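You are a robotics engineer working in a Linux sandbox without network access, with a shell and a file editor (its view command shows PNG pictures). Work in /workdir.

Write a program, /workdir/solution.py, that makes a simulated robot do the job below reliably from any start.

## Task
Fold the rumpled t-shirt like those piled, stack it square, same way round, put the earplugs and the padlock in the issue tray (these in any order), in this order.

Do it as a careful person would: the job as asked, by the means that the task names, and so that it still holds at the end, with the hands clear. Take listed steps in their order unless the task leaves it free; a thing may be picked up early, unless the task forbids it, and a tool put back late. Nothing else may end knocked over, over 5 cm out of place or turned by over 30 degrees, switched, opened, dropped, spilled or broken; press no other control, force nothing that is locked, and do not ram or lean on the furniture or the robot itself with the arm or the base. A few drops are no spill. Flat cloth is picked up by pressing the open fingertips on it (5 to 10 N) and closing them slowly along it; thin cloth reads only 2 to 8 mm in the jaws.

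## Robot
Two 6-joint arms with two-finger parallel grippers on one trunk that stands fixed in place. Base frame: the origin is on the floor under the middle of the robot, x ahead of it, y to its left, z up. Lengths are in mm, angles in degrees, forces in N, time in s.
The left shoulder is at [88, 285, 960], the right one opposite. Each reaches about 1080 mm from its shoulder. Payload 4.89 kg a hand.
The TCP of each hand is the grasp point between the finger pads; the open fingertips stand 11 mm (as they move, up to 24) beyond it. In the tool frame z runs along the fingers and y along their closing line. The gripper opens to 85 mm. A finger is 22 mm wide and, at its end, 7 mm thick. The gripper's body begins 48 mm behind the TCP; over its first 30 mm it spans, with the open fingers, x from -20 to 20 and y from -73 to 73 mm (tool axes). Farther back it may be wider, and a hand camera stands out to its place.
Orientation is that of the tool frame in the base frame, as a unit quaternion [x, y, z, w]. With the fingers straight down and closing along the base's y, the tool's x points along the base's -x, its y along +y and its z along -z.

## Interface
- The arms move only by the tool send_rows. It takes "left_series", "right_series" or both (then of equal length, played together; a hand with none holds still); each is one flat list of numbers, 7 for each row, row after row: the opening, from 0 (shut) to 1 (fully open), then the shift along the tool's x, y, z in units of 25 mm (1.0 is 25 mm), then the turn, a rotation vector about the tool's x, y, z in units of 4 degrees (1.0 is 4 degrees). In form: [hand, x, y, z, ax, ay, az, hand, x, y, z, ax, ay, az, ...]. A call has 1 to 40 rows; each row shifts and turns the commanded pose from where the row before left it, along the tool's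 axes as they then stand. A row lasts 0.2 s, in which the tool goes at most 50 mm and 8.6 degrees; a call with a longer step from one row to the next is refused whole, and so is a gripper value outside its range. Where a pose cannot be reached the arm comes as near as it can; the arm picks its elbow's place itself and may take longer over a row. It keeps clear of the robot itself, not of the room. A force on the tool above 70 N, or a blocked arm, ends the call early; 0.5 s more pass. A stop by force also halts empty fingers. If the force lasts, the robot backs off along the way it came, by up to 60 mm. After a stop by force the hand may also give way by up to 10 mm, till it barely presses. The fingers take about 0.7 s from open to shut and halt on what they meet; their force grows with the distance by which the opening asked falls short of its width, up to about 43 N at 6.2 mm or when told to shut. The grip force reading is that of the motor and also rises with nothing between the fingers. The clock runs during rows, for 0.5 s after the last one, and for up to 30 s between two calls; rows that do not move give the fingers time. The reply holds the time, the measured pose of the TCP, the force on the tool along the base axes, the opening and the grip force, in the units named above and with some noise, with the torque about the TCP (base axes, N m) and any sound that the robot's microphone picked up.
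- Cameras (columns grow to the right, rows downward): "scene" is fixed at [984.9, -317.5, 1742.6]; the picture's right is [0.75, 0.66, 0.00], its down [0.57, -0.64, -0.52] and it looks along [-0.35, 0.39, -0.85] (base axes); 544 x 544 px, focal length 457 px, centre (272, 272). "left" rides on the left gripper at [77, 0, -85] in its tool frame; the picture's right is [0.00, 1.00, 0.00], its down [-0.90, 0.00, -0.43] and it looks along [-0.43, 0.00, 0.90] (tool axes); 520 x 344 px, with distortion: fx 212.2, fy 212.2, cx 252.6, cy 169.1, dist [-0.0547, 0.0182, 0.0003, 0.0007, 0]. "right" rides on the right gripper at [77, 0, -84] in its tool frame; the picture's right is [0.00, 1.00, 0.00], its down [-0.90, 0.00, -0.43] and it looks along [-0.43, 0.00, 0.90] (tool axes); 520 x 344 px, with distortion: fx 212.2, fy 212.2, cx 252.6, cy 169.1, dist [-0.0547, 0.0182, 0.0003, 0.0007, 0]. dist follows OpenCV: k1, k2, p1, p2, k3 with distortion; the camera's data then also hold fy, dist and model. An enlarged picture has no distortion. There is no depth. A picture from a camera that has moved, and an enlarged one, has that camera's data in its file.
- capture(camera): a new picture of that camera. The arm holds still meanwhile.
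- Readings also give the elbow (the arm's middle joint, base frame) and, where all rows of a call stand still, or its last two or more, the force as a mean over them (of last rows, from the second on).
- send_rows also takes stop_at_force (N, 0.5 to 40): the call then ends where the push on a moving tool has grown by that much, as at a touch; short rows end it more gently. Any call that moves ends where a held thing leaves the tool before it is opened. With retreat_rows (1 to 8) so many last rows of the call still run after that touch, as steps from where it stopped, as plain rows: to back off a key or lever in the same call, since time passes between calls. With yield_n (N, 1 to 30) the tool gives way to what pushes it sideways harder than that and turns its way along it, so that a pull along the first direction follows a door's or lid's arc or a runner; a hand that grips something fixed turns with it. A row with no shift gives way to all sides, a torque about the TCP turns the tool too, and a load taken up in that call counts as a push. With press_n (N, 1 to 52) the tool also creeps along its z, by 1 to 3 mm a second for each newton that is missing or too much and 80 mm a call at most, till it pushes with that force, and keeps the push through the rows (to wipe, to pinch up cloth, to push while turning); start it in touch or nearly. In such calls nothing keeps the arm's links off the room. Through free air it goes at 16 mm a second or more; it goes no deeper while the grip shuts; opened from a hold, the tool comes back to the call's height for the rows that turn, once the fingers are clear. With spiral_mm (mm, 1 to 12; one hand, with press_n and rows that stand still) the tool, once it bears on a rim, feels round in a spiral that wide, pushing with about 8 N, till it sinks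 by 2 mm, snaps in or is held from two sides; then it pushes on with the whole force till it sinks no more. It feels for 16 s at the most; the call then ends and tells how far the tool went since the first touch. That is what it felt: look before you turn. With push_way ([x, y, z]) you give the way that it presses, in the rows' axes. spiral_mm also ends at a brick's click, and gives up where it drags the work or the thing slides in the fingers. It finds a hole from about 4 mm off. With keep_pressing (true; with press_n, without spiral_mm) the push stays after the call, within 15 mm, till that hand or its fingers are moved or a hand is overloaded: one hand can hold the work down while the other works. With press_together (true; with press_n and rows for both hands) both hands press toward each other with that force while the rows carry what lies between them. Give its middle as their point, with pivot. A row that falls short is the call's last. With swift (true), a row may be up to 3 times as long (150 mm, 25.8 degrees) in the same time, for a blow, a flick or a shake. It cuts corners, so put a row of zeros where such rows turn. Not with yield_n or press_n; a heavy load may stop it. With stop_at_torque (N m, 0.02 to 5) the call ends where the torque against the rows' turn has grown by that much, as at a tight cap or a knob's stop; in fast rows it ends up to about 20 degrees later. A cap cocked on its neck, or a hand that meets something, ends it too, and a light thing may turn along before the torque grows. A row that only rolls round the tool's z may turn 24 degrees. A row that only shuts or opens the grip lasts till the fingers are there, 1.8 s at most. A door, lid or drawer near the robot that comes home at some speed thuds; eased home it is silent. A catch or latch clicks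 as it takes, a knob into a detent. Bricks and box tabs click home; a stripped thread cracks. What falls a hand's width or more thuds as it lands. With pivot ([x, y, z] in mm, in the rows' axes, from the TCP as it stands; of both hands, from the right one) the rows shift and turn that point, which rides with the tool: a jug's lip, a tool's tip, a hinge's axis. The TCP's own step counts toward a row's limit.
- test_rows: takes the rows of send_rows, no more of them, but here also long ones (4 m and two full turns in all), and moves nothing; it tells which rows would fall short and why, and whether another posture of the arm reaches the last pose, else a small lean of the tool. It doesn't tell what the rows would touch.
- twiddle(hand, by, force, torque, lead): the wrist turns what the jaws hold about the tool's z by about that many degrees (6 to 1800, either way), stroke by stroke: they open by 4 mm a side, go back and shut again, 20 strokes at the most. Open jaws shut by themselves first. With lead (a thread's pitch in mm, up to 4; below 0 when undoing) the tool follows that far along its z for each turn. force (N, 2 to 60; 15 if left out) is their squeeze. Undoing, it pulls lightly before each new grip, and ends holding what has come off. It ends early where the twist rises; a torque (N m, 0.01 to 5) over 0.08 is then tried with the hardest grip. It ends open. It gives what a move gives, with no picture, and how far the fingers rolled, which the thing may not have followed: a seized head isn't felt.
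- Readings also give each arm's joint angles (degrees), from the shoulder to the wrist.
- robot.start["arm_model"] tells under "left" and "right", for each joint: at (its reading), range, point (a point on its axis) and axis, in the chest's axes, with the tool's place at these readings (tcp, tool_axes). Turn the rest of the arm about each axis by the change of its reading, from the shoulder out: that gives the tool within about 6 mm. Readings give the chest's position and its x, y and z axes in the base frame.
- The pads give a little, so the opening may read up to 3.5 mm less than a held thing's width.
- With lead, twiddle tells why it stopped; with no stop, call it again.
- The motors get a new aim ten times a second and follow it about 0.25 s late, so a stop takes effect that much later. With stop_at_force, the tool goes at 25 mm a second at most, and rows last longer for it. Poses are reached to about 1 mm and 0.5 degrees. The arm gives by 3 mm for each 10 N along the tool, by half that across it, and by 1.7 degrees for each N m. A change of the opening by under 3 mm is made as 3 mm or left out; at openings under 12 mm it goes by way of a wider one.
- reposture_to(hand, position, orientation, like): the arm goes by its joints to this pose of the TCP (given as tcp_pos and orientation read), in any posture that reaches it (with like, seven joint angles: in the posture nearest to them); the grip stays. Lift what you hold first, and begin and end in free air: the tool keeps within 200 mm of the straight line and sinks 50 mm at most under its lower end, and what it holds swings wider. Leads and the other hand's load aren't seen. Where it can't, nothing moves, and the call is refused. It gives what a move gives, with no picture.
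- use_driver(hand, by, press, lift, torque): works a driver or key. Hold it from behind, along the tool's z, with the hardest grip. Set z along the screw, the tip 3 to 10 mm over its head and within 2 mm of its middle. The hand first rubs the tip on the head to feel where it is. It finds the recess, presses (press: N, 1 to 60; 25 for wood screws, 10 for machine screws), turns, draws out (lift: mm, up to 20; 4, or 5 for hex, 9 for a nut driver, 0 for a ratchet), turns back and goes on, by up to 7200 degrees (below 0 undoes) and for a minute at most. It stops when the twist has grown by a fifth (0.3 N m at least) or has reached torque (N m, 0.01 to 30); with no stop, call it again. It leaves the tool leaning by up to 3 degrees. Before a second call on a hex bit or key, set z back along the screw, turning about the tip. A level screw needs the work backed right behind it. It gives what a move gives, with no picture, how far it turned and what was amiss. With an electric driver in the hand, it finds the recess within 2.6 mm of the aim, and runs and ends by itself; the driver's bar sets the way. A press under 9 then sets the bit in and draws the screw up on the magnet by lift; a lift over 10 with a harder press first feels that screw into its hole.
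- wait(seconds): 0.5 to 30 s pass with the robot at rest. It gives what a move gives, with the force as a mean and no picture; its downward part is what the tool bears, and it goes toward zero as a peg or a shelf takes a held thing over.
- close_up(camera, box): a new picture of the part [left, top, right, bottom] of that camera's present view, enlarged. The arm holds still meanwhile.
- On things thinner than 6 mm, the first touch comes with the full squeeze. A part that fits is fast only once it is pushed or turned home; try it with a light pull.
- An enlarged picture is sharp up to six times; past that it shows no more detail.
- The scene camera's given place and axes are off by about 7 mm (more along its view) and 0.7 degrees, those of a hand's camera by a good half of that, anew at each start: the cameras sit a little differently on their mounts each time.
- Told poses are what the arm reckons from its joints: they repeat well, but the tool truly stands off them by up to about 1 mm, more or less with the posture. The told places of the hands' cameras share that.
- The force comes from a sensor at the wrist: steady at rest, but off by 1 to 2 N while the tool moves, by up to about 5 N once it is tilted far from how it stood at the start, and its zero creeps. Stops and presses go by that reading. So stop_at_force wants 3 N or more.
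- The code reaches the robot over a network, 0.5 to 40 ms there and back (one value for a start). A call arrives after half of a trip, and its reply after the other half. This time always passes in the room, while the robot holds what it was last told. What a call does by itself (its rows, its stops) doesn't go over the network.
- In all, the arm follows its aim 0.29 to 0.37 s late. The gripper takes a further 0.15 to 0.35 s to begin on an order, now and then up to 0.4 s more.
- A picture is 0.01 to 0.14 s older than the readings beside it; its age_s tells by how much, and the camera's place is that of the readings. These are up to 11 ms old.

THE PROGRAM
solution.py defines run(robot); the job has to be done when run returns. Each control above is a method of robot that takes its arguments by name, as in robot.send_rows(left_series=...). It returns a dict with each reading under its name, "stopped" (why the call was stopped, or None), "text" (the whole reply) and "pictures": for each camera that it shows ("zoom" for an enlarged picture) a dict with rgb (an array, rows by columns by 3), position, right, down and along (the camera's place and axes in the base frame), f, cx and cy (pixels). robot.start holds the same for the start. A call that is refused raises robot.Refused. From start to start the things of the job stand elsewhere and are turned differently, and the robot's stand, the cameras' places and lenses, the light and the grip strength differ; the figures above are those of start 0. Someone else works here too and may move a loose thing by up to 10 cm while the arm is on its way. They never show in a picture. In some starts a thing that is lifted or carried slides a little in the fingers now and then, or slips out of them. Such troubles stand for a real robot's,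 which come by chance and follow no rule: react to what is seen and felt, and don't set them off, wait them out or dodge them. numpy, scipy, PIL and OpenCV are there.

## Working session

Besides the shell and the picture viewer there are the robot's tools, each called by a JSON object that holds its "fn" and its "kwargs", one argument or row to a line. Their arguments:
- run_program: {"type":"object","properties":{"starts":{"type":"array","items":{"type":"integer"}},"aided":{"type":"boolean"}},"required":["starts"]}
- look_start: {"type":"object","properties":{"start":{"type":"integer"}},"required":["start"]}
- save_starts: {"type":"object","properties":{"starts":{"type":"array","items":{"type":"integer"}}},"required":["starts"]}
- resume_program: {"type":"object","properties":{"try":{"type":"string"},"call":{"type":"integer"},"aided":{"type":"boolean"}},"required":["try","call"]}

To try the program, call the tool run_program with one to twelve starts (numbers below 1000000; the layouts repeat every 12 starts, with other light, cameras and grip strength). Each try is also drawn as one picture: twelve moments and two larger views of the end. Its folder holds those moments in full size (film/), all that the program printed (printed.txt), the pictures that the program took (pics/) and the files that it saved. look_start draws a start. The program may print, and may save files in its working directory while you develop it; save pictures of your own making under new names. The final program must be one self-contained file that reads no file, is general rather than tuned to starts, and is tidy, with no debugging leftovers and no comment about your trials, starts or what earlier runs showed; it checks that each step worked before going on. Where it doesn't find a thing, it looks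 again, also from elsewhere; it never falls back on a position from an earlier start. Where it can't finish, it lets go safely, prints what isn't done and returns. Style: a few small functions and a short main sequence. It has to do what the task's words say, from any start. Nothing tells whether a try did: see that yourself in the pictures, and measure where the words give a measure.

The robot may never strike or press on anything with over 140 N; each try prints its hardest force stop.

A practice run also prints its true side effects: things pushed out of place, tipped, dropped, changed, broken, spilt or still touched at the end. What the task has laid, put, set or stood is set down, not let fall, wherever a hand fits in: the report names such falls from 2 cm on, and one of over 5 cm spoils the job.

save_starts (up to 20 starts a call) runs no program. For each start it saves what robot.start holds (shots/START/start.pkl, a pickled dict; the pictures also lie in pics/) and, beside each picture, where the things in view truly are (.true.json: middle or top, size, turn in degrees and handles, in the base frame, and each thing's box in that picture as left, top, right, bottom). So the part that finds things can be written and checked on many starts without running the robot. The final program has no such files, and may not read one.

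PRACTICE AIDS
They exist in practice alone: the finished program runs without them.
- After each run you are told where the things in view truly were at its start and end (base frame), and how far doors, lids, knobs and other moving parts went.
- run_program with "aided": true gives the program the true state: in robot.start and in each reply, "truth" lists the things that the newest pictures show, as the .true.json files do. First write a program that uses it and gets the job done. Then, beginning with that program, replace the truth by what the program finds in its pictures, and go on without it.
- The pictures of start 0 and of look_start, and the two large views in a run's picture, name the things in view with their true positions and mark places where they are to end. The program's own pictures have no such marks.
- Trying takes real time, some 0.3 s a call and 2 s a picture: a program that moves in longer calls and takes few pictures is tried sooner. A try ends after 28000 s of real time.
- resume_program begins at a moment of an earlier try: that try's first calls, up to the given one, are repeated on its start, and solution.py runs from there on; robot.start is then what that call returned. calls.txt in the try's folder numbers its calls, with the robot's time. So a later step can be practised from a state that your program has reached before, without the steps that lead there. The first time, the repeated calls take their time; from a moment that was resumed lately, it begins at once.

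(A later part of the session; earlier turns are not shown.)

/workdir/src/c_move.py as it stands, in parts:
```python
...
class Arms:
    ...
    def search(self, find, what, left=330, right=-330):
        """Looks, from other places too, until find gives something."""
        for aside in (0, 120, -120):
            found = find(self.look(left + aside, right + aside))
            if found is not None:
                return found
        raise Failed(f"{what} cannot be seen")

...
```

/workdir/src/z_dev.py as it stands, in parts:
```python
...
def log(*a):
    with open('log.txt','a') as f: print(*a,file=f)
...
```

```bash
cd /workdir; cat dev/st.py dev/fin.py dev/nums.py dev/sc.py dev/stagepics.py dev/ed.py; cat /tmp/d.py; ls runs | tail -15; cat runs/023_start72/log.txt | cut -c1-260
```

```text
import sys,glob,os,re; sys.path.insert(0,'/workdir/dev')
from vis import *
# usage: st.py run stages cols scale [starts] [x0,x1,y0,y1] : top view at the look that precedes the k-th scene picture; stage = name in the log
run=sys.argv[1]; stages=sys.argv[2].split(','); cols=int(sys.argv[3]); s=float(sys.argv[4])
only=[int(i) for i in sys.argv[5].split(',')] if len(sys.argv)>5 and sys.argv[5]!='-' else None
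a=(*([int(v) for v in sys.argv[6].split(',')] if len(sys.argv)>6 else (540,1140,-420,520)),s)
Z={'stacked':790,'home':790,'packet':755,'fold2':750}
ims=[]
for d in sorted(glob.glob(f'/workdir/runs/{run}_*'),key=lambda p:int(re.findall(r'\d+',p)[-1])):
    if only and int(re.findall(r'\d+',d)[-1]) not in only: continue
    fs=sorted(glob.glob(d+'/pics/*.png'),key=lambda f:int(os.path.basename(f).split('_')[0]))
    prs=[(f,g) for f,g in zip(fs,fs[1:]) if f.endswith('left.png') and g.endswith('right.png') and not os.path.basename(f).startswith('000')]
    L=open(d+'/log.txt').read().split('\n'); row=[]
    for st in stages:
        name,_,nth=st.partition(':')
        hits=[i for i,l in enumerate(L) if l.strip().startswith(name+' own')]
        if len(hits)<=int(nth or 0): row.append(np.zeros((10,10,3),np.uint8)); continue
        n=next((int(l[1:].split()[0]) for l in L[hits[int(nth or 0)]:] if l.startswith('#')),9999)
        k=sum(1 for l in open(d+'/calls.txt') if l.split()[0].isdigit() and int(l.split()[0])<n and ('capture' in l or 'close_up' in l))
        taken=[f for f in fs if not os.path.basename(f).startswith('000')][:k]
        f,g=[p for p in prs if p[1] in taken][-1]
        P,Q=load(f),load(g); z=Z.get(name,744)
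        A,B=ortho(P,z,*a),ortho(Q,z,*a)
        c=max(0,int((a[3]-(P['position'][1]+Q['position'][1])/2)/s)); A[:,c:]=B[:,c:]
        im=grid(A,*a); cv2.putText(im,os.path.basename(d)[9:]+' '+name,(30,30),0,.6,(255,255,255),2); row.append(im)
    if any(len(r)>10 for r in row): ims+=row
sheet(ims,cols,'/workdir/pics/t.png',1)
import sys,glob,os,re; sys.path.insert(0,'/workdir/dev')
from vis import *
# usage: fin.py run stage(stacked|home) cols [starts] [scale]: zoom laid onto the pile's top in the pile's frame, with the top slab's true outline
run,stage,cols=sys.argv[1],sys.argv[2],int(sys.argv[3]); only=[int(i) for i in sys.argv[4].split(',')] if len(sys.argv)>4 and sys.argv[4]!='-' else None
s=float(sys.argv[5]) if len(sys.argv)>5 else .9
nums=lambda t:[float(v) for v in re.findall(r'-?\d+\.?\d*',t)]
ims=[]
for d in sorted(glob.glob(f'/workdir/runs/{run}_*'),key=lambda p:int(re.findall(r'\d+',p)[-1])):
    if only and int(re.findall(r'\d+',d)[-1]) not in only: continue
    L=open(d+'/log.txt').read().split('\n'); g=lambda k:next((nums(l.split(k,1)[1]) for l in L if k in l),None)
    P,P0,S=g(stage+' pile ['),g(stage+' pile0 ['),g(stage+' own')
    zs=sorted(glob.glob(d+'/pics/*zoom.png'),key=lambda f:int(os.path.basename(f).split('_')[0]))
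    if not P or len(zs)<2: continue
    p=load(zs[1 if stage=='stacked' else 2]); c=np.array(P[:2]); a=np.radians(P[3]+90); u=np.array([np.cos(a),np.sin(a)]); v=np.array([u[1],-u[0]])
    A,B=np.meshgrid(np.arange(240,-240,-s),np.arange(-200,200,s),indexing='ij')
    W=c+A[...,None]*u+B[...,None]*v
    uv=np.nan_to_num(project(p,np.dstack([W,np.full_like(A,786)])),nan=-9).astype(np.float32)
    im=np.ascontiguousarray(cv2.remap(p['rgb'],uv[...,0]-.5,uv[...,1]-.5,cv2.INTER_CUBIC))
    px=lambda al,ac:(int((ac+200)/s),int((240-al)/s))
    cv2.rectangle(im,px(186,-143),px(-186,143),(255,255,255),1)
    loc=lambda q:((np.array(q[:2])-c)@u,(np.array(q[:2])-c)@v)
    pts=[loc(S[i:i+2]) for i in (0,3,6,9,12)]; cs=[loc(S[i:i+2]) for i in (17,20,23,26)]
    for q in pts: cv2.circle(im,px(*q),3,(0,255,0),1)
    for q in cs: cv2.circle(im,px(*q),3,(0,255,255),-1)
    cv2.putText(im,f'{os.path.basename(d)[9:]} top {S[16]:.0f}',(10,20),0,.6,(255,255,255),2); ims.append(im)
    print(os.path.basename(d)[9:],'top',S[16],'open',S[15],'neck',np.round(pts[4]),'corners',np.round(cs).astype(int).tolist(),'hem',np.round(pts[:2]).astype(int).tolist(),'low slab',np.round(loc(P0)),P0[3]-P[3])
sheet(ims,cols,'/workdir/pics/t.png',1)
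import sys,glob,re,numpy as np,os
def nums(s): return [float(v) for v in re.findall(r'-?\d+\.?\d*',s)]
for d in sorted(glob.glob(f'/workdir/runs/{sys.argv[1]}_*'),key=lambda p:int(re.findall(r'\d+',p)[-1])):
    L=open(d+'/log.txt').read().split('\n'); g=lambda k:next((nums(l.split(k,1)[1]) for l in L if k in l),None)
    def across(p,c,yaw): return (np.array(p[:2])-c[:2])@[np.sin(np.radians(yaw)),-np.cos(np.radians(yaw))]
    o=os.path.basename(d)[9:]
    if g('length ('): o+=f" len {g('length (')[0]:.0f}"
    s,t=g(' seam ('),g('spread own')
    if s: o+=f" | seam yaw {s[2]} neck {across(t[12:],np.array(s),s[2]):.0f} H2 {across(t[3:],np.array(s),s[2]):.0f} line {g(' line (')[4]:.0f}"
    s,t=g('far fold ('),g('fold1 own')
    if s: o+=f" | fold1 yaw {s[2]} neck {across(t[12:],np.array(s),s[2]):.0f} H2 {across(t[3:],np.array(s),s[2]):.0f}"
    s,t=g(' strip ('),g('fold2 own')
    if s: o+=f" | strip {s[3]:.0f}x{s[4]:.0f} top y {s[1]+s[3]/2:.0f} neck {across(t[12:],np.array(s),s[2]):.0f} z {t[-1]:.0f}"
    s,t=g(' packet ('),g('packet own')
    if s: o+=f" | packet {s[3]:.0f}x{s[4]:.0f} neck {across(t[12:],np.array(s),s[2]):.0f} z {t[16]:.0f} hem y {t[1]-s[1]+s[3]/2:.0f},{t[4]-s[1]+s[3]/2:.0f}"
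    print(o)
import sys,glob,os,re; sys.path.insert(0,'/workdir/dev')
from vis import *
# usage: sc.py run idxs(comma; index into scene/zoom pictures w/o 000) cols starts crop
run=sys.argv[1]; idx=[int(i) for i in sys.argv[2].split(',')]; cols=int(sys.argv[3]); only=[int(i) for i in sys.argv[4].split(',')]
crop=[int(v) for v in sys.argv[5].split(',')] if len(sys.argv)>5 else (120,120,420,420)
ims=[]
for s in only:
    fs=sorted([f for f in glob.glob(f'/workdir/runs/{run}_start{s}/pics/*.png') if ('scene' in f or 'zoom' in f) and '/000' not in f],key=lambda f:int(os.path.basename(f).split('_')[0]))
    for i in idx:
        if i>=len(fs): ims.append(np.zeros((9,9,3),np.uint8)); continue
        im=np.array(Image.open(fs[i]).convert('RGB'))
        if 'scene' in fs[i]: im=im[crop[1]:crop[3],crop[0]:crop[2]]
        k=540/max(im.shape); im=np.ascontiguousarray(cv2.resize(im,None,fx=k,fy=k,interpolation=cv2.INTER_CUBIC))
        cv2.putText(im,f'{s} {os.path.basename(fs[i])[:-4]}',(10,25),0,.6,(255,255,255),2); ims.append(im)
sheet(ims,cols,'/workdir/pics/t.png',1)
import sys,glob,os,re; sys.path.insert(0,'/workdir/dev')
from vis import *
def stage_pics(d,name,nth=0):
    fs=sorted(glob.glob(d+'/pics/*.png'),key=lambda f:int(os.path.basename(f).split('_')[0]))
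    prs=[(f,g) for f,g in zip(fs,fs[1:]) if f.endswith('left.png') and g.endswith('right.png') and not os.path.basename(f).startswith('000')]
    L=open(d+'/log.txt').read().split('\n')
    hits=[i for i,l in enumerate(L) if l.strip().startswith(name+' own')]
    if len(hits)<=nth: return None
    n=next((int(l[1:].split()[0]) for l in L[hits[nth]:] if l.startswith('#')),9999)
    k=sum(1 for l in open(d+'/calls.txt') if l.split()[0].isdigit() and int(l.split()[0])<n and ('capture' in l or 'close_up' in l))
    taken=[f for f in fs if not os.path.basename(f).startswith('000')][:k]
    ps=[load(f) for f in [p for p in prs if p[1] in taken][-1]]
    for p in ps:
        for key in ('position','right','down','along'): p[key]=np.array(p[key])
    return ps
def sub(p,*pairs):
    p='/workdir/src/'+p; s=open(p).read()
    for a,b in zip(pairs[::2],pairs[1::2]):
        assert s.count(a)==1,(p,a,s.count(a)); s=s.replace(a,b)
    open(p,'w').write(s)
import sys; sys.path.insert(0,'/workdir/dev')
from dry import *
G,r,st=setup(0,12); a=G['Arms'](r); b=G['Bench'](a)
attempt(G['clear_table'],b)
st['idx']=('002','003')
class P:
    pass
oc=a.capture
def cap(h):
    if a.at('right')[2]<950 and h=='right': return load('/workdir/runs/009_start12/pics/032_right.png')
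    return oc(h)
a.capture=cap
attempt(G['spread'],b); a.capture=oc
st['idx']=('049','050'); b.see_pile()
for idx,f in ((('049','050'),'tuck_far_side'),(('068','069'),'tuck_near_side'),(('084','085'),'tuck_lower_half')):
    st['idx']=idx; attempt(G[f],b)
st['idx']=('100','101'); G['drag_pile']=lambda *a:None; tp=G['turn_pile']
G['turn_pile']=lambda b,g:(attempt(tp,b,g))
attempt(G['stack'],b); attempt(G['return_pile'],b); attempt(G['let_go'],b)
print(open('/tmp/log.txt').read()[-6000:])
020_start71
021_start63
022_start64
023_start72
023_start73
023_start74
023_start75
023_start76
023_start77
023_start78
023_start79
023_start80
023_start81
023_start82
023_start83
layout 0
#10 t=5.6 w=12 bench (624.0 -604.0 415.0) (centre=([ 936., -362.]), yaw=9.7, length=357.8, width=291.4)
#10 t=5.6 w=12 == (clear_table)
#24 t=14.5 w=29 earplugs (centre=([ 670., -255.]), yaw=-69.4, length=63.3, width=44.3) seen (centre=([ 666., -249.]), yaw=-71.5, length=65.8, width=43.7)
#26 t=15.9 w=32 earplugs (centre=([ 666., -249.]), yaw=-71.5, length=65.8, width=43.7) seen (centre=([ 667., -249.]), yaw=-69.4, length=67.3, width=43.1)
#29 t=21.1 w=38 gripped | l [690, 329, 1254] F[0, 0, 0] w85.1 g0.2 | r [668, -248, 768] F[0, 0, 0] w39.1 g29.5
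#31 t=26.6 w=47 set down | l [690, 329, 1254] F[-1, 0, 0] w85.1 g0.0 | r [666, -510, 773] F[0, 0, 1] w39.1 g29.8
#41 t=37.3 w=69 padlock (centre=([ 694., -106.]), yaw=108.4, length=50.6, width=50.0) seen (centre=([691., -99.]), yaw=108.4, length=46.2, width=45.6)
#43 t=38.6 w=72 padlock (centre=([691., -99.]), yaw=108.4, length=46.2, width=45.6) seen (centre=([692., -99.]), yaw=108.4, length=46.2, width=45.0)
#46 t=43.8 w=78 gripped | l [690, 330, 1255] F[0, 0, 0] w85.1 g0.1 | r [692, -98, 768] F[0, 0, 0] w40.0 g29.6
#48 t=49.5 w=86 set down | l [690, 330, 1254] F[0, 1, 0] w85.1 g0.0 | r [665, -413, 773] F[0, 0, 1] w40.0 g29.4
#53 t=55.1 w=95 tray (centre=([814., 543.]), yaw=19.6, length=213.4, width=159.5) goal (centre=([814., 565.]), yaw=0, length=212.8, width=160.7)
#56 t=61.9 w=104 tray gripped | l [790, 612, 777] F[0, 1, 0] w2.8 g25.0 | r [689, -328, 1255] F[0, 0, 0] w85.1 g0.0
#62 t=69.4 w=118 tray (centre=([816., 559.]), yaw=0.0, length=210.0, width=164.0) goal (centre=([814., 565.]), yaw=0, length=212.8, width=160.7)
#65 t=70.8 w=121 pile (centre=([ 936., -361.]), yaw=8.7, length=358.8, width=291.5)
#68 t=79.2 w=136 dragged | l [691, 380, 1255] F[0, 1, 0] w85.1 g0.0 | r [908, -520, 786] F[0, 7, 10] w86.0 g1.5
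#71 t=82.2 w=142 pile (centre=([ 936., -508.]), yaw=10.5, length=358.3, width=289.5)
#71 t=82.2 w=142 == (spread)
#74 t=85.6 w=148 heap (centre=([859., 151.]), yaw=88.9, length=0, width=0)
#76 t=91.7 w=178 touch | l [934, 345, 765] F[0, 0, 2] w46.7 g0.1 | r [689, -202, 1256] F[0, 0, 0] w85.1 g0.0
#77 t=94.4 w=229 shut | l [934, 344, 767] F[-3, 0, 7] w4.8 g29.9 | r [689, -202, 1256] F[0, 0, -1] w85.1 g0.1
#80 t=100.7 w=345 corner ([736. 274.] local [120. 125.])
    lifted own [[732, 276, 742], [881, 126, 757], [815, 227, 741], [999, 436, 882]] neck [929, 372, 799] open 0.25 top 1002.0
#82 t=104.3 w=398 touch | l [983, 399, 996] F[0, 0, 0] w4.4 g29.8 | r [757, 262, 767] F[0, 0, 0] w38.0 g0.3
#83 t=110.0 w=486 shut | l [983, 399, 996] F[0, 0, -1] w4.4 g30.3 | r [758, 263, 767] F[0, 0, 8] w2.8 g12.3
#84 t=116.7 w=594 again | l [983, 399, 996] F[0, 0, -1] w4.4 g29.8 | r [758, 263, 768] F[0, 0, 1] w2.8 g4.6
#85 t=122.7 w=697 again | l [983, 399, 996] F[0, 0, -1] w4.4 g29.4 | r [758, 263, 768] F[0, 0, 1] w2.8 g8.8
#86 t=128.9 w=795 again | l [983, 399, 996] F[0, 0, -1] w4.4 g29.8 | r [758, 264, 767] F[0, 0, 1] w2.8 g11.5
#89 t=137.3 w=950 taut | l [841, 320, 1336] F[0, -6, -2] w4.8 g29.7 | r [926, -217, 1334] F[-1, 6, -4] w2.1 g29.9
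    hang own [[938, -201, 1308], [925, -196, 846], [912, 315, 802], [862, 332, 1238]] neck [827, 278, 1138] open 0.09 top 1349.0
#91 t=145.9 w=1129 laid | l [561, 347, 725] F[0, -3, 0] w4.4 g29.8 | r [552, -178, 730] F[0, 2, -1] w2.1 g29.8
#93 t=149.2 w=1178 == (unroll_shoulders)
    laid own [[615, -187, 621], [982, -186, 745], [1043, 366, 743], [590, 313, 491]] neck [719, 335, 742] open 0.65 top 789.0
#97 t=152.0 w=1190 length (560 [ 804. -194.] [766. 364.])
#101 t=162.5 w=1275 dragged | l [781, 55, 753] F[-1, 3, 5] w86.0 g1.5 | r [858, -237, 753] F[0, 2, 4] w86.0 g1.0
#101 t=162.5 w=1275 == (tuck_far_side)
    spread own [[615, -297, 621], [983, -297, 744], [1042, 263, 743], [619, 200, 486]] neck [708, 331, 742] open 0.7 top 762.0
#105 t=166.0 w=1304 seam ([972. -28.] 94.3) tip 1062.0 armpit 968.0 corner 986.0
#105 t=166.0 w=1304 line ([815. 340.] [ 874. -307.] 650)
#108 t=173.6 w=1362 touch | l [818, 318, 765] F[-1, 0, 1] w42.3 g0.1 | r [873, -282, 765] F[0, 0, 1] w42.8 g0.1
#109 t=176.6 w=1418 shut | l [819, 318, 766] F[0, -1, 7] w3.7 g30.1 | r [873, -282, 767] F[-1, 0, 7] w3.2 g29.9
#111 t=184.3 w=1548 taut | l [555, 447, 1197] F[0, -3, -1] w3.7 g30.1 | r [555, -198, 1196] F[0, 3, -1] w3.2 g29.9
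    hang2 own [[542, -185, 809], [566, -203, 1087], [568, 341, 973], [536, 336, 703]] neck [553, 470, 1053] open 0.08 top 1187.0
#113 t=190.2 w=1658 laid2 | l [926, 414, 778] F[-2, -4, 0] w3.7 g29.6 | r [925, -233, 777] F[-1, 4, 0] w3.2 g30.0
#115 t=193.2 w=1699 == (tuck_near_side)
    fold1 own [[602, -231, 693], [853, -241, 742], [736, 294, 742], [586, 288, 587]] neck [809, 424, 742] open 0.65 top 764.0
#119 t=197.1 w=1710 far fold ([949.  90.] 89.5)
#119 t=197.1 w=1710 line ([669. 407.] [ 663. -242.] 649)
#122 t=205.4 w=1771 touch | l [670, 382, 765] F[-1, -1, 0] w42.3 g0.3 | r [663, -219, 765] F[-1, 0, 2] w42.8 g0.1
#123 t=211.6 w=1878 shut | l [689, 382, 766] F[-1, 0, 6] w3.7 g29.9 | r [681, -219, 767] F[0, 1, 6] w4.4 g10.7
#124 t=218.1 w=1974 again | l [689, 382, 766] F[-2, 1, 7] w3.7 g30.1 | r [680, -219, 767] F[0, 1, 2] w3.9 g11.4
#125 t=220.4 w=2001 again | l [689, 382, 766] F[-1, 1, 6] w3.7 g30.4 | r [680, -219, 767] F[0, 0, 1] w3.7 g29.7
#126 t=223.8 w=2046 carried | l [870, 380, 957] F[-1, 0, 0] w3.7 g29.9 | r [866, -221, 957] F[0, 1, -1] w3.7 g30.3
#127 t=225.9 w=2068 taut | l [871, 400, 957] F[0, -3, -1] w3.7 g30.0 | r [866, -241, 957] F[0, 4, 0] w3.7 g30.0
#128 t=229.6 w=2115 carried | l [674, 405, 776] F[-1, -5, 0] w3.7 g29.4 | r [668, -239, 776] F[0, 4, 1] w3.7 g29.6
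#130 t=232.3 w=2137 == (tuck_lower_half)
    fold2 own [[718, -217, 742], [854, -234, 741], [736, 298, 741], [826, 293, 745]] neck [796, 431, 742] open 0.55 top 763.0
#134 t=235.4 w=2144 strip (centre=([791., 102.]), yaw=88.2, length=(666.8), width=(288.0))
#134 t=235.4 w=2144 across ([647. 110.] [936. 101.] 289)
#137 t=244.1 w=2205 touch | l [895, 61, 768] F[0, 0, 1] w42.8 g0.4 | r [682, 70, 769] F[0, 1, 1] w42.8 g0.0
#138 t=250.3 w=2316 shut | l [897, 79, 768] F[0, 1, 7] w6.0 g15.6 | r [685, 88, 770] F[2, -1, 7] w3.2 g29.9
#139 t=254.2 w=2487 carried | l [906, 342, 882] F[0, 0, -2] w3.9 g29.6 | r [692, 349, 880] F[0, 0, -3] w3.2 g29.8
    hang3 own [[710, 118, 742], [850, 95, 742], [736, 298, 741], [826, 295, 745]] neck [796, 431, 742] open 0.28 top 873.0
#141 t=258.5 w=2634 carried | l [895, 22, 781] F[0, 2, 3] w3.7 g30.0 | r [683, 29, 780] F[0, 1, -2] w3.2 g30.5
#143 t=261.2 w=2673 == (park_items)
#155 t=269.2 w=2687 == (stack)
    packet own [[714, 77, 741], [852, 67, 741], [739, 246, 741], [830, 244, 745]] neck [800, 381, 742] open 0.31 top 784.0 corners [[668, 380, 759], [641, 39, 759], [930, 15, 748], [942, 357, 754]]
#160 t=271.5 w=2692 packet (centre=([796., 200.]), yaw=86.3, length=(375.2), width=(280.0))
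#163 t=274.4 w=2696 pile (centre=([ 936., -509.]), yaw=10.5, length=358.1, width=289.9)
#166 t=284.2 w=2714 dragged | l [690, 381, 1255] F[0, 0, -2] w85.1 g0.0 | r [884, -242, 786] F[1, -6, 10] w86.5 g2.5
#169 t=288.2 w=2722 pile (centre=([ 915., -243.]), yaw=9.9, length=357.5, width=292.3)
    staged pile [913, -237, 768] -81.0
    staged pile0 [929, -233, 749] -84.0
#173 t=299.4 w=2738 squeezed | l [860, -95, 773] F[-2, 7, 2] w25.3 g0.1 | r [914, -399, 773] F[1, -6, -1] w25.5 g0.0
#174 t=306.9 w=2751 turned | l [615, -220, 772] F[-6, 1, 1] w25.3 g0.1 | r [919, -231, 775] F[7, 0, -1] w25.5 g0.1
#178 t=313.1 w=2760 pile (centre=([ 776., -208.]), yaw=89.1, length=363.3, width=286.6)
    turned pile [768, -203, 769] -1.0
    turned pile0 [773, -186, 749] -4.0
#178 t=313.1 w=2760 across ([632.  80.] [945.  60.] 314)
#181 t=321.1 w=2831 touch | l [662, 37, 774] F[0, -1, 0] w42.8 g0.1 | r [911, 23, 773] F[0, 0, 2] w42.3 g1.0
#182 t=323.5 w=2877 shut | l [664, 36, 772] F[-2, 1, 6] w0.0 g23.4 | r [912, 23, 774] F[-2, 0, 6] w4.4 g29.7
#186 t=330.4 w=2993 touch | l [665, 36, 771] F[-1, -1, 2] w55.2 g0.7 | r [912, 23, 775] F[-1, 0, 3] w4.4 g30.2
#187 t=332.5 w=3034 shut | l [666, 36, 773] F[-1, -1, 8] w3.2 g29.6 | r [912, 23, 775] F[0, 0, 2] w4.4 g29.8
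#188 t=339.2 w=3155 slid | l [648, -379, 818] F[-1, 0, 0] w3.2 g29.5 | r [899, -383, 823] F[0, 2, 0] w3.9 g30.4
#193 t=346.4 w=3199 pile (centre=([ 781., -217.]), yaw=90.0, length=400.0, width=324.0)
    stacked own [[702, -116, 788], [846, -109, 787], [718, -160, 786], [809, -166, 787]] neck [765, -40, 781] open 0.32 top 810.0 corners [[920, -63, 781], [625, -57, 787], [638, -401, 779], [909, -393, 789]]
    stacked pile [768, -203, 769] -1.0
    stacked pile0 [773, -186, 749] -4.0
#194 t=346.4 w=3200 == (return_pile)
#198 t=357.2 w=3259 squeezed | l [622, -233, 774] F[-2, 0, -1] w26.0 g0.0 | r [930, -237, 775] F[0, 0, 0] w26.0 g0.1
#199 t=364.7 w=3402 turned | l [866, -103, 778] F[-7, 8, 7] w26.0 g2.0 | r [907, -406, 773] F[1, -6, 0] w26.0 g0.1
#203 t=369.7 w=3428 pile (centre=([ 925., -256.]), yaw=9.4, length=396.5, width=323.8)
#207 t=380.2 w=3475 pushed | l [688, 380, 1248] F[0, 0, -1] w85.1 g0.0 | r [918, -206, 763] F[0, 4, 2] w73.1 g1.5
#211 t=385.2 w=3490 pile (centre=([ 944., -366.]), yaw=10.0, length=396.2, width=320.3)
    home own [[1014, -281, 788], [1044, -423, 787], [973, -304, 786], [981, -394, 788]] neck [1097, -331, 781] open 0.32 top 809.0 corners [[1059, -195, 786], [722, -261, 779], [774, -530, 789], [1098, -489, 778]]
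    home pile [938, -358, 769] -81.0
    home pile0 [952, -351, 749] -81.0
#212 t=385.2 w=3491 == (fill_tray)
#215 t=387.6 w=3494 tray (centre=([817., 559.]), yaw=0.0, length=208.0, width=164.0) goal (centre=([744.,  10.]), yaw=0, length=212.8, width=160.7)
#218 t=394.6 w=3503 tray gripped | l [818, 638, 778] F[-1, 0, 0] w2.8 g24.7 | r [690, -330, 1255] F[0, 1, 0] w85.1 g0.0
#224 t=405.6 w=3522 tray (centre=([743.,  12.]), yaw=0.0, length=208.0, width=178.0) goal (centre=([744.,  10.]), yaw=0, length=212.8, width=160.7)
#235 t=412.7 w=3534 earplugs (centre=([ 671., -513.]), yaw=-90.0, length=64.0, width=40.0) seen (centre=([ 668., -509.]), yaw=-90.0, length=64.0, width=42.0)
#237 t=413.9 w=3536 earplugs (centre=([ 668., -509.]), yaw=-90.0, length=64.0, width=42.0) seen (centre=([ 668., -510.]), yaw=-90.0, length=66.0, width=42.0)
#240 t=418.4 w=3539 gripped | l [690, 330, 1255] F[-1, 0, -1] w85.1 g0.1 | r [669, -509, 767] F[0, 0, 0] w39.6 g30.0
#242 t=425.1 w=3558 set down | l [690, 330, 1255] F[-1, 0, 0] w85.1 g0.0 | r [787, 14, 771] F[0, 0, 2] w39.6 g29.7
#261 t=439.4 w=3577 padlock (centre=([ 670., -427.]), yaw=90.0, length=46.0, width=44.0) seen (centre=([ 667., -421.]), yaw=90.0, length=48.0, width=44.0)
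#263 t=440.7 w=3580 padlock (centre=([ 667., -421.]), yaw=90.0, length=48.0, width=44.0) seen (centre=([ 667., -422.]), yaw=90.0, length=50.0, width=44.0)
#266 t=446.1 w=3584 gripped | l [691, 330, 1255] F[0, 0, -1] w85.1 g0.0 | r [669, -422, 768] F[0, 0, 0] w40.0 g29.8
#268 t=452.7 w=3590 set down | l [691, 330, 1255] F[-1, -1, -1] w85.1 g0.0 | r [699, 11, 772] F[0, 0, 0] w40.0 g29.3
#279 t=461.2 w=3599 tray (centre=([743.,  12.]), yaw=0.0, length=208.0, width=178.0) goal (centre=([814., 543.]), yaw=19.3, length=212.8, width=160.7)
#282 t=468.0 w=3604 tray gripped | l [744, 94, 778] F[0, 1, -1] w2.8 g25.2 | r [689, -330, 1255] F[0, 0, 0] w85.1 g0.1
#288 t=478.4 w=3614 tray (centre=([808., 546.]), yaw=19.0, length=212.5, width=160.2) goal (centre=([814., 543.]), yaw=19.3, length=212.8, width=160.7)
    end own [[1014, -281, 788], [1044, -423, 787], [973, -304, 786], [981, -395, 788]] neck [1097, -332, 781] open 0.32 top 813.0 corners [[1060, -196, 786], [726, -254, 776], [773, -530, 789], [1098, -489, 779]]
    end earplugs [854, 561, 755] -71.0
    end padlock [766, 548, 754] 20.0
    end pile [939, -358, 769] -82.0
    end pile0 [952, -351, 749] -81.0
    end tray [807, 550, 757] -71.0
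```

```bash
cd /workdir; python3 dev/fin.py 023 stacked 4
```

```text
72 top 810.0 open 0.32 neck [163.  -6.] corners [[143, 150], [143, -146], [-200, -127], [-188, 144]] hem [[86, -68], [95, 76]] low slab [17.  5.] -3.0
73 top 822.0 open 0.3 neck [169. -13.] corners [[159, -132], [-175, -139], [-183, 112], [131, 152]] hem [[113, -109], [108, 48]] low slab [13. 12.] -5.0
74 top 813.0 open 0.32 neck [163. -27.] corners [[151, 134], [129, -165], [-190, -138], [-191, 133]] hem [[108, -125], [87, 70]] low slab [17.  5.] -4.0
75 top 818.0 open 0.31 neck [160. -44.] corners [[175, 126], [112, -170], [-201, -113], [-157, 150]] hem [[84, -107], [123, 54]] low slab [17. 10.] -3.0
76 top 820.0 open 0.3 neck [150.  -3.] corners [[132, 150], [132, -148], [-177, -135], [-168, 135]] hem [[95, -113], [97, 50]] low slab [16.  1.] -2.0
77 top 818.0 open 0.31 neck [159. -22.] corners [[145, 149], [135, -161], [-188, -122], [-172, 127]] hem [[106, -129], [94, 45]] low slab [18.  1.] -3.0
78 top 815.0 open 0.32 neck [166.   7.] corners [[156, 145], [138, -143], [-178, -138], [-176, 151]] hem [[107, -122], [108, 67]] low slab [17.  8.] -3.0
79 top 808.0 open 0.31 neck [167. -17.] corners [[152, 128], [140, -153], [-210, -140], [-186, 142]] hem [[60, -85], [86, 42]] low slab [18.  5.] -3.0
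80 top 812.0 open 0.31 neck [155. -28.] corners [[146, 131], [136, -158], [-195, -140], [-189, 135]] hem [[85, -98], [92, 56]] low slab [17.  2.] -3.0
82 top 820.0 open 0.31 neck [154.  -7.] corners [[139, 148], [134, -153], [-201, -127], [-177, 137]] hem [[65, -93], [75, 43]] low slab [18.  9.] -3.0
83 top 821.0 open 0.31 neck [158.  -4.] corners [[137, 145], [139, -155], [-183, -130], [-176, 130]] hem [[88, -120], [99, 35]] low slab [17.  3.] -3.0
```

View /workdir/pics/t.png

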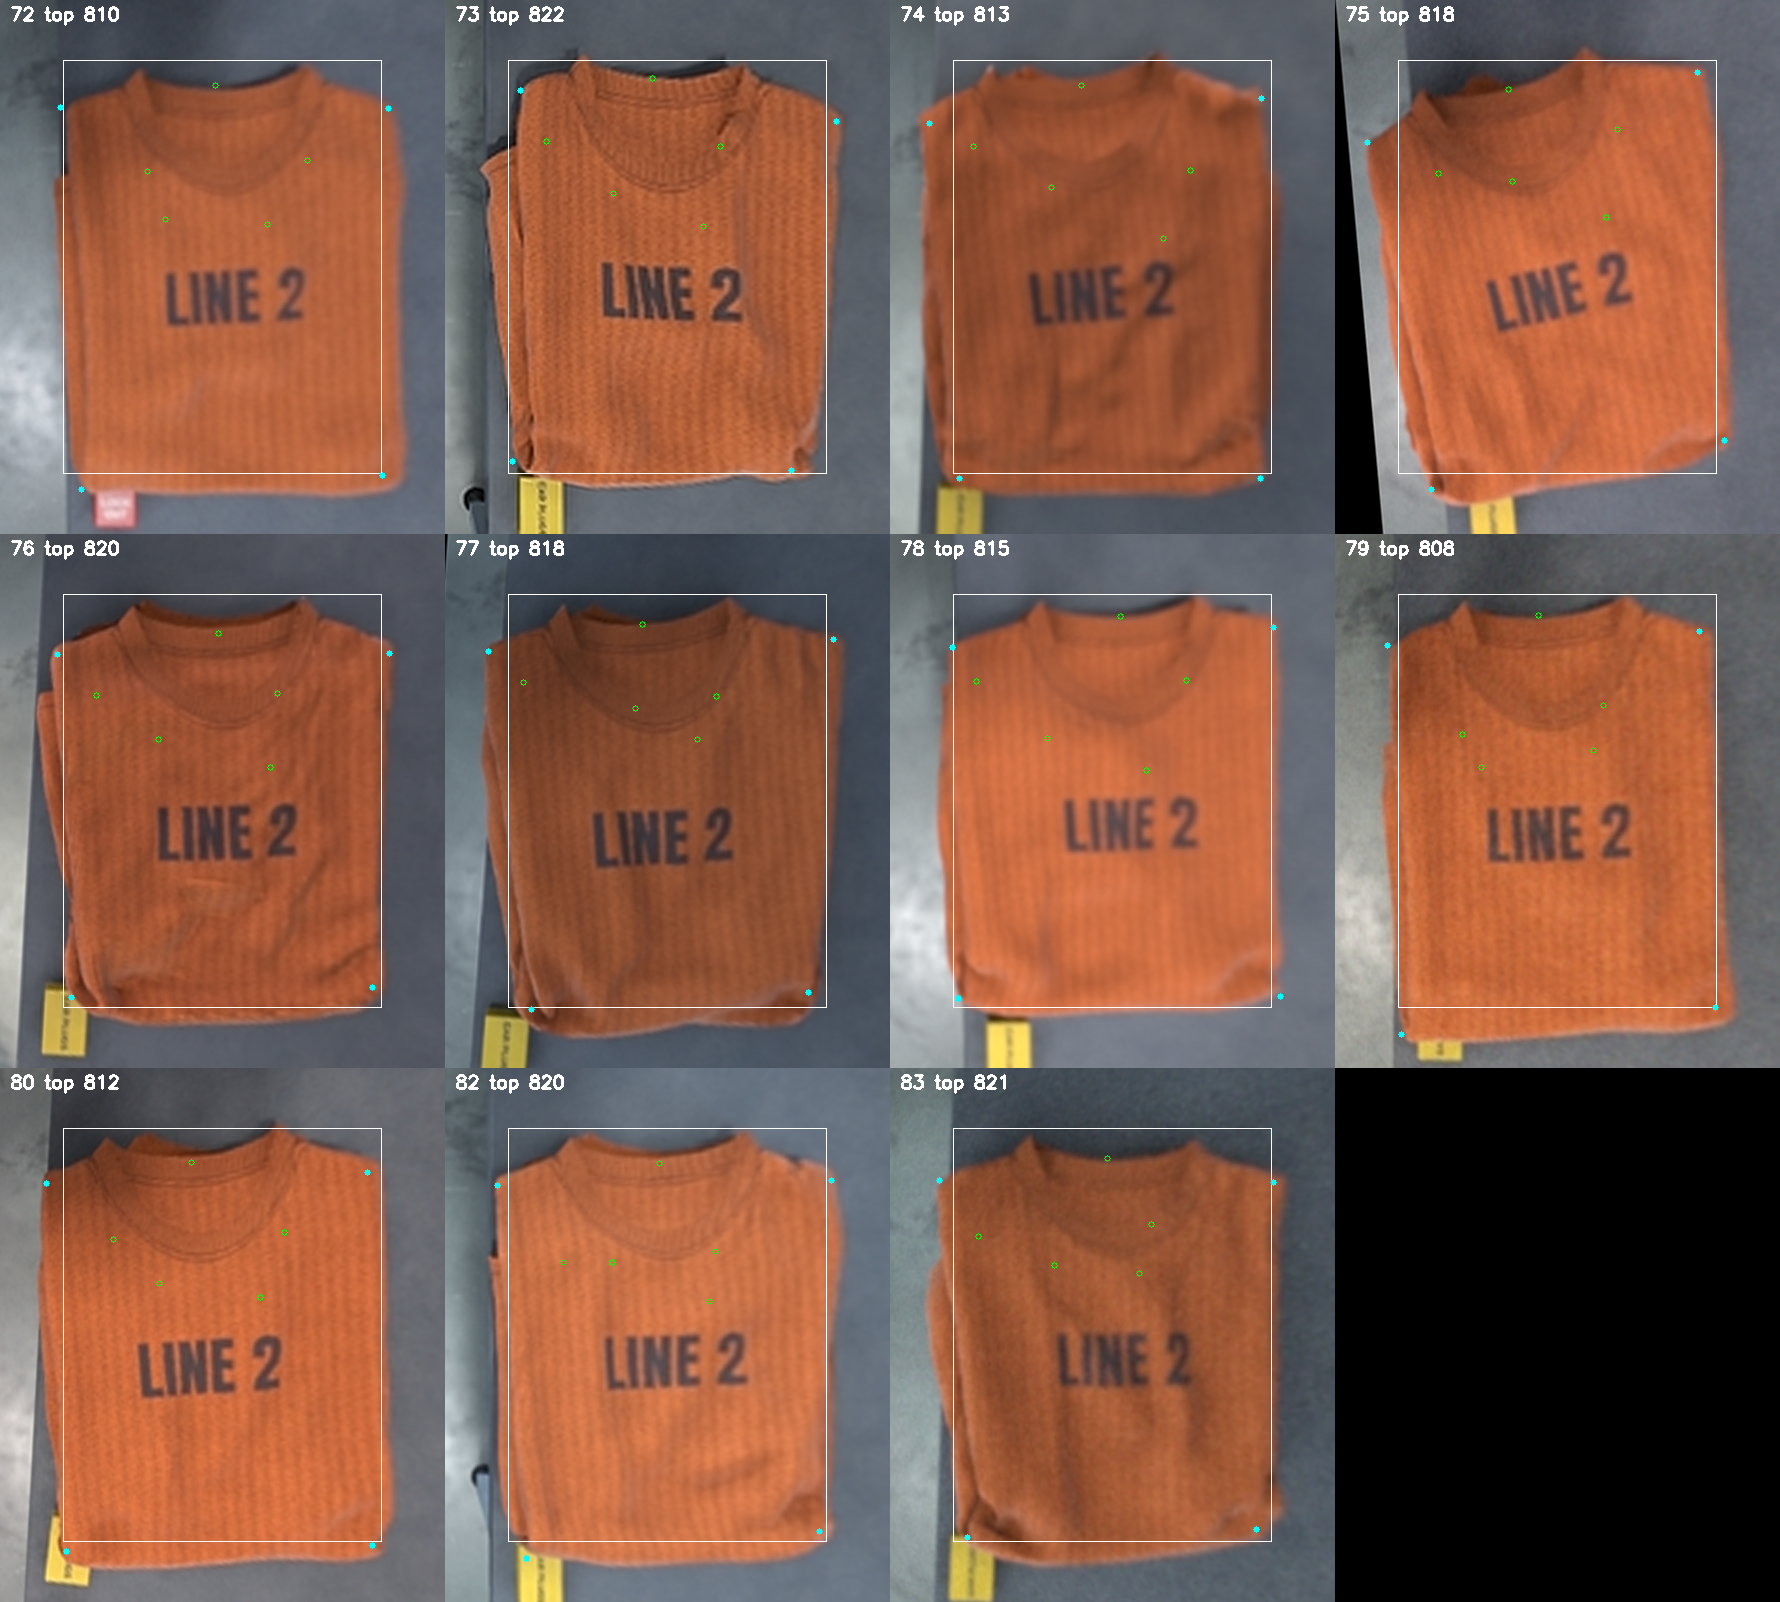

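```bash
cd /workdir; cat > dev/drift.py <<'E'
import sys,glob,re,numpy as np,os
def nums(s): return [float(v) for v in re.findall(r'-?\d+\.?\d*',s)]
for d in sorted(glob.glob(f'/workdir/runs/{sys.argv[1]}_*'),key=lambda p:int(re.findall(r'\d+',p)[-1])):
    L=open(d+'/log.txt').read().split('\n'); g=lambda k:next((nums(l.split(k,1)[1]) for l in L if k in l),None)
    s=g(' strip (')
    if not s: continue
    c=np.array(s[:2]); a=np.radians(s[2]); u=np.array([np.cos(a),np.sin(a)]); v=np.array([u[1],-u[0]])
    loc=lambda q:'(%4.0f %4.0f)'%((np.array(q[:2])-c)@u,(np.array(q[:2])-c)@v)
    print(os.path.basename(d)[9:],'strip',s[2:], 'packet',g(' packet ('))
    for st in ('fold2','hang3','packet'):
        t=g(st+' own')
        if t: print('   %-7s'%st,'hem',loc(t[0:]),loc(t[3:]),'sleeve',loc(t[6:]),loc(t[9:]),'neck',loc(t[12:]),*([loc(t[i:]) for i in (17,20,23,26)] if len(t)>20 else []))
    i=[k for k,l in enumerate(L) if ' strip (' in l][0]
    for l in L[i:i+14]:
        if re.search('shut|again|carried',l):
            n=nums(l.split('|',1)[1]); print('      ',l.split('|')[0].split()[-1],'far',loc(n[0:]),n[2],'F',n[3:6],'w',n[6],n[7],'near',loc(n[8:]),n[10],'F',n[11:14],'w',n[14],n[15])
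        if 'park_items' in l: break
E
python3 dev/drift.py 023; python3 dev/st.py 023 fold2,packet 6 1.6 - 520,1080,-280,480
```

```text
72 strip [88.2, 666.8, 288.0] packet [796.0, 200.0, 86.3, 375.2, 280.0]
   fold2   hem (-321  -63) (-334   74) sleeve ( 194  -61) ( 192   29) neck ( 329   -5)
   hang3   hem (  13  -81) (  -5   59) sleeve ( 194  -61) ( 194   29) neck ( 329   -5)
   packet  hem ( -27  -76) ( -33   62) sleeve ( 142  -56) ( 143   35) neck ( 279    0) ( 274 -132) ( -68 -148) ( -83  142) ( 260  143)
       shut far ( -20  107) 768.0 F [0.0, 1.0, 7.0] w 6.0 15.6 near ( -17 -106) 770.0 F [2.0, -1.0, 7.0] w 3.2 29.9
       carried far ( 243  107) 882.0 F [0.0, 0.0, -2.0] w 3.9 29.6 near ( 244 -107) 880.0 F [0.0, 0.0, -3.0] w 3.2 29.8
       carried far ( -77  106) 781.0 F [0.0, 2.0, 3.0] w 3.7 30.0 near ( -76 -106) 780.0 F [0.0, 1.0, -2.0] w 3.2 30.5
73 strip [87.5, 661.2, 276.0] packet [866.0, 208.0, 85.6, 365.4, 278.0]
   fold2   hem (-332  -63) (-328   61) sleeve ( 203  -61) ( 185   22) neck ( 327  -26)
   hang3   hem (  39 -108) (  28   32) sleeve ( 203  -61) ( 187   21) neck ( 327  -27)
   packet  hem (   7 -107) ( -13   32) sleeve ( 155  -54) ( 135   27) neck ( 277  -17) ( 275 -133) ( -74 -133) ( -80  120) ( 248  137)
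       shut far ( -23   95) 770.0 F [-1.0, -1.0, 7.0] w 5.2 4.6 near ( -21  -96) 769.0 F [-2.0, 0.0, 7.0] w 6.5 9.0
       again far ( -23   94) 771.0 F [0.0, 1.0, 1.0] w 2.3 5.1 near ( -20  -96) 770.0 F [-1.0, 1.0, 0.0] w 3.6 28.2
       carried far ( 240   94) 927.0 F [0.0, 1.0, 0.0] w 2.3 5.4 near ( 241  -99) 925.0 F [-2.0, 1.0, -3.0] w 3.6 28.9
       carried far ( -79   94) 779.0 F [0.0, 2.0, 0.0] w 2.3 4.9 near ( -79  -98) 779.0 F [-2.0, 1.0, -2.0] w 3.6 28.8
74 strip [88.2, 683.0, 290.0] packet [791.0, 230.0, 88.2, 374.1, 296.0]
   fold2   hem (-354  -96) (-317   57) sleeve ( 212  -59) ( 180   44) neck ( 333  -21)
   hang3   hem (  64 -107) (  93   73) sleeve ( 212  -58) ( 189   51) neck ( 333  -21)
   packet  hem (  41 -103) (  69   80) sleeve ( 174  -46) ( 138   60) neck ( 286   -9) ( 268  139) ( 258 -139) ( -57 -132) ( -77  142)
       shut far ( -11  109) 768.0 F [-1.0, 1.0, 8.0] w 2.8 5.7 near ( -12 -101) 769.0 F [-1.0, 1.0, 6.0] w 5.5 4.5
       again far ( -11  109) 769.0 F [-1.0, 0.0, 2.0] w 2.5 17.3 near ( -13 -102) 770.0 F [-2.0, 1.0, 3.0] w 4.0 14.6
       carried far ( 252  111) 972.0 F [-1.0, 0.0, 0.0] w 2.5 17.8 near ( 251 -100) 974.0 F [-1.0, 1.0, 3.0] w 4.0 13.1
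       carried far ( -69  110) 781.0 F [-1.0, 1.0, 2.0] w 2.5 17.9 near ( -68 -100) 781.0 F [-2.0, 2.0, 4.0] w 4.0 14.0
75 strip [89.1, 673.8, 284.0] packet [735.0, 195.0, 83.6, 370.8, 288.0]
   fold2   hem (-340  -86) (-320   63) sleeve ( 215  -53) ( 193   27) neck ( 334  -15)
   hang3   hem (   2 -120) ( -14   32) sleeve ( 215  -53) ( 194   27) neck ( 334  -15)
   packet  hem ( -40 -115) ( -51   33) sleeve ( 165  -48) ( 142   33) neck ( 277   -6) ( 261 -138) ( -45 -182) ( -67  116) ( 256  150)
       shut far ( -15   80) 768.0 F [1.0, 0.0, 8.0] w 2.0 32.8 near ( -14  -82) 769.0 F [-1.0, -2.0, 7.0] w 4.4 32.8
       carried far ( 246   78) 883.0 F [0.0, 0.0, 0.0] w 2.0 33.1 near ( 245  -81) 884.0 F [0.0, -2.0, 1.0] w 4.4 32.7
       carried far ( -73   78) 780.0 F [0.0, 1.0, 0.0] w 2.0 33.3 near ( -74  -81) 781.0 F [0.0, 0.0, 2.0] w 4.4 33.3
76 strip [89.1, 668.6, 288.0] packet [747.0, 199.0, 90.1, 365.9, 286.0]
   fold2   hem (-341  -84) (-330   60) sleeve ( 205  -60) ( 188   42) neck ( 325   -2)
   hang3   hem (  27  -93) (  40   59) sleeve ( 205  -60) ( 189   42) neck ( 325   -2)
   packet  hem (   1  -92) (   9   64) sleeve ( 156  -55) ( 138   47) neck ( 272    1) ( 265  139) ( 254 -143) ( -72 -114) ( -72  146)
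       shut far ( -18   79) 769.0 F [0.0, -1.0, 7.0] w 4.7 34.7 near ( -17  -82) 769.0 F [0.0, -2.0, 9.0] w 3.6 34.8
       carried far ( 244   80) 928.0 F [0.0, 0.0, 1.0] w 4.4 35.1 near ( 244  -84) 928.0 F [0.0, 0.0, 1.0] w 3.6 35.2
       carried far ( -75   81) 780.0 F [0.0, 2.0, 2.0] w 3.9 34.8 near ( -76  -82) 781.0 F [0.0, 1.0, 2.0] w 3.6 35.0
77 strip [91.3, 669.2, 292.0] packet [729.0, 225.0, 90.3, 374.6, 294.0]
   fold2   hem (-326  -69) (-320   50) sleeve ( 214  -28) ( 190   27) neck ( 324   -1)
   hang3   hem (  69 -106) (  73   39) sleeve ( 213  -29) ( 191   27) neck ( 324   -1)
   packet  hem (  56 -107) (  55   39) sleeve ( 189  -23) ( 163   32) neck ( 278   -3) ( 272 -132) ( -59 -124) ( -73  116) ( 252  165)
       shut far ( -18   87) 768.0 F [1.0, 0.0, 7.0] w 1.9 32.7 near ( -14  -88) 769.0 F [-2.0, 0.0, 7.0] w 3.4 32.4
       carried far ( 246   84) 972.0 F [0.0, 0.0, -1.0] w 1.9 32.6 near ( 244  -89) 972.0 F [-2.0, 2.0, -2.0] w 3.0 32.9
       carried far ( -75   83) 780.0 F [0.0, 2.0, 0.0] w 1.9 33.0 near ( -76  -90) 780.0 F [-2.0, 1.0, -1.0] w 3.0 33.3
78 strip [87.5, 668.9, 290.0] packet [789.0, 212.0, 85.6, 370.0, 296.0]
   fold2   hem (-341 -113) (-332   63) sleeve ( 202  -61) ( 172   31) neck ( 328   11)
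   hang3   hem (  -1 -128) (   6   64) sleeve ( 201  -62) ( 173   28) neck ( 329   11)
   packet  hem ( -38 -128) ( -30   65) sleeve ( 155  -54) ( 122   36) neck ( 275   20) ( 254 -131) ( -65 -138) ( -75  151) ( 260  153)
       shut far ( -18  107) 769.0 F [-1.0, -1.0, 8.0] w 5.1 9.3 near ( -19 -105) 769.0 F [0.0, 0.0, 8.0] w 4.3 13.8
       again far ( -18  106) 770.0 F [1.0, 1.0, 3.0] w 4.1 10.9 near ( -19 -105) 769.0 F [0.0, 0.0, 8.0] w 4.3 13.7
       carried far ( 246  107) 884.0 F [0.0, 1.0, -1.0] w 4.1 11.1 near ( 245 -107) 882.0 F [1.0, 1.0, -1.0] w 4.1 12.9
       carried far ( -72  106) 781.0 F [0.0, 2.0, 1.0] w 4.1 11.6 near ( -76 -107) 780.0 F [1.0, 3.0, 0.0] w 4.1 12.3
79 strip [88.9, 664.2, 282.0] packet [796.0, 200.0, 86.7, 375.7, 294.0]
   fold2   hem (-321  -65) (-331   62) sleeve ( 194  -66) ( 203   35) neck ( 333   -5)
   hang3   hem (  58  -88) (  37   33) sleeve ( 194  -66) ( 206   33) neck ( 333   -5)
   packet  hem (  23  -86) (  -5   37) sleeve ( 146  -60) ( 157   39) neck ( 284    3) ( 271 -132) ( -75 -146) ( -83  135) ( 259  145)
       shut far ( -21  109) 768.0 F [-1.0, -1.0, 7.0] w 2.0 38.7 near ( -21 -106) 770.0 F [-1.0, -1.0, 8.0] w 5.5 7.5
       again far ( -21  109) 768.0 F [-1.0, -1.0, 7.0] w 2.0 38.6 near ( -21 -106) 771.0 F [0.0, -1.0, 3.0] w 4.5 24.2
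       carried far ( 242  105) 928.0 F [0.0, 0.0, 0.0] w 2.0 38.7 near ( 241 -104) 927.0 F [-2.0, -3.0, 0.0] w 4.5 23.2
       carried far ( -79  106) 781.0 F [0.0, 1.0, 1.0] w 2.0 38.8 near ( -79 -105) 782.0 F [-2.0, -1.0, 2.0] w 4.5 23.5
80 strip [89.2, 666.3, 286.0] packet [743.0, 194.0, 89.5, 366.7, 292.0]
   fold2   hem (-331  -66) (-322   58) sleeve ( 201  -59) ( 200   30) neck ( 328  -12)
   hang3   hem (  85  -88) (  87   45) sleeve ( 201  -58) ( 202   29) neck ( 328  -12)
   packet  hem (  65  -89) (  60   46) sleeve ( 152  -52) ( 150   35) neck ( 274  -10) ( 258  141) ( 264 -140) ( -77 -135) ( -72  137)
       shut far ( -21  106) 767.0 F [1.0, 0.0, 7.0] w 2.8 5.9 near ( -16 -105) 770.0 F [-2.0, 2.0, 8.0] w 4.4 41.3
       again far ( -21  105) 768.0 F [0.0, 0.0, 2.0] w 2.4 15.0 near ( -16 -105) 770.0 F [-2.0, 2.0, 8.0] w 4.4 40.8
       carried far ( 244  107) 972.0 F [0.0, 0.0, 0.0] w 2.4 14.4 near ( 243 -106) 971.0 F [-1.0, 0.0, -1.0] w 4.0 41.2
       carried far ( -76  104) 780.0 F [0.0, 1.0, 0.0] w 2.4 14.4 near ( -77 -105) 781.0 F [-1.0, 1.0, 0.0] w 4.0 40.5
81 strip [92.7, 639.6, 278.0] packet None
   fold2   hem (-300  -58) (-306   29) sleeve ( 226  -36) ( 223   -8) neck ( 279  -16)
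   hang3   hem (  16  -88) (  31   22) sleeve ( 227  -36) ( 224   -7) neck ( 279  -15)
       shut far ( -34   75) 770.0 F [-1.0, -1.0, 8.0] w 4.5 32.3 near ( -33  -83) 770.0 F [4.0, 0.0, 10.0] w 6.0 5.3
       again far ( -34   75) 770.0 F [-1.0, -1.0, 8.0] w 4.5 32.7 near ( -33  -83) 771.0 F [3.0, 2.0, 2.0] w 3.9 9.2
       carried far ( 230   74) 882.0 F [0.0, 0.0, 0.0] w 4.5 32.3 near ( 231  -83) 881.0 F [5.0, 2.0, -1.0] w 3.9 8.5
       carried far ( -91   74) 780.0 F [-2.0, 2.0, 2.0] w 4.5 33.1 near ( -89  -84) 780.0 F [4.0, 3.0, 1.0] w 3.9 8.2
82 strip [90.8, 655.3, 290.0] packet [844.0, 211.0, 87.4, 358.9, 294.0]
   fold2   hem (-331  -76) (-324   47) sleeve ( 218  -50) ( 202   42) neck ( 330    5)
   hang3   hem (  48  -96) (  46   32) sleeve ( 218  -51) ( 202   42) neck ( 329    4)
   packet  hem (  21  -96) (  12   33) sleeve ( 175  -42) ( 148   50) neck ( 274   15) ( 268 -130) ( -85 -138) ( -84  129) ( 256  157)
       shut far ( -23   81) 770.0 F [-1.0, -1.0, 7.0] w 5.5 8.2 near ( -24  -81) 770.0 F [0.0, -1.0, 8.0] w 6.6 17.8
       again far ( -23   82) 771.0 F [-1.0, -2.0, 2.0] w 3.1 39.7 near ( -24  -81) 770.0 F [0.0, -2.0, 8.0] w 6.6 18.1
       carried far ( 237   82) 928.0 F [-2.0, 0.0, 0.0] w 3.1 39.9 near ( 236  -85) 928.0 F [1.0, 0.0, 0.0] w 6.2 17.3
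       carried far ( -82   80) 780.0 F [-1.0, 1.0, 1.0] w 3.1 39.6 near ( -83  -84) 781.0 F [2.0, 1.0, 1.0] w 6.2 16.4
83 strip [90.8, 672.3, 290.0] packet [734.0, 207.0, 89.2, 376.7, 292.0]
   fold2   hem (-323  -65) (-334   47) sleeve ( 204  -48) ( 194   32) neck ( 312    3)
   hang3   hem (  94  -91) (  81   35) sleeve ( 203  -48) ( 196   33) neck ( 312    3)
   packet  hem (  69  -90) (  56   35) sleeve ( 170  -41) ( 152   36) neck ( 265    9) ( 267 -131) ( -63 -133) ( -70  124) ( 240  155)
       shut far ( -15   83) 768.0 F [1.0, 1.0, 7.0] w 7.6 6.0 near ( -16  -86) 769.0 F [-2.0, 0.0, 7.0] w 3.1 23.6
       again far ( -15   83) 770.0 F [0.0, 0.0, 0.0] w 3.6 5.8 near ( -16  -86) 769.0 F [-1.0, 0.0, 7.0] w 3.1 23.9
       carried far ( 246   83) 972.0 F [-1.0, 1.0, 0.0] w 3.6 5.5 near ( 247  -87) 971.0 F [0.0, 0.0, 0.0] w 3.1 23.7
       carried far ( -73   83) 780.0 F [0.0, 2.0, 1.0] w 3.6 5.4 near ( -74  -88) 781.0 F [0.0, 0.0, 1.0] w 3.1 24.2
```

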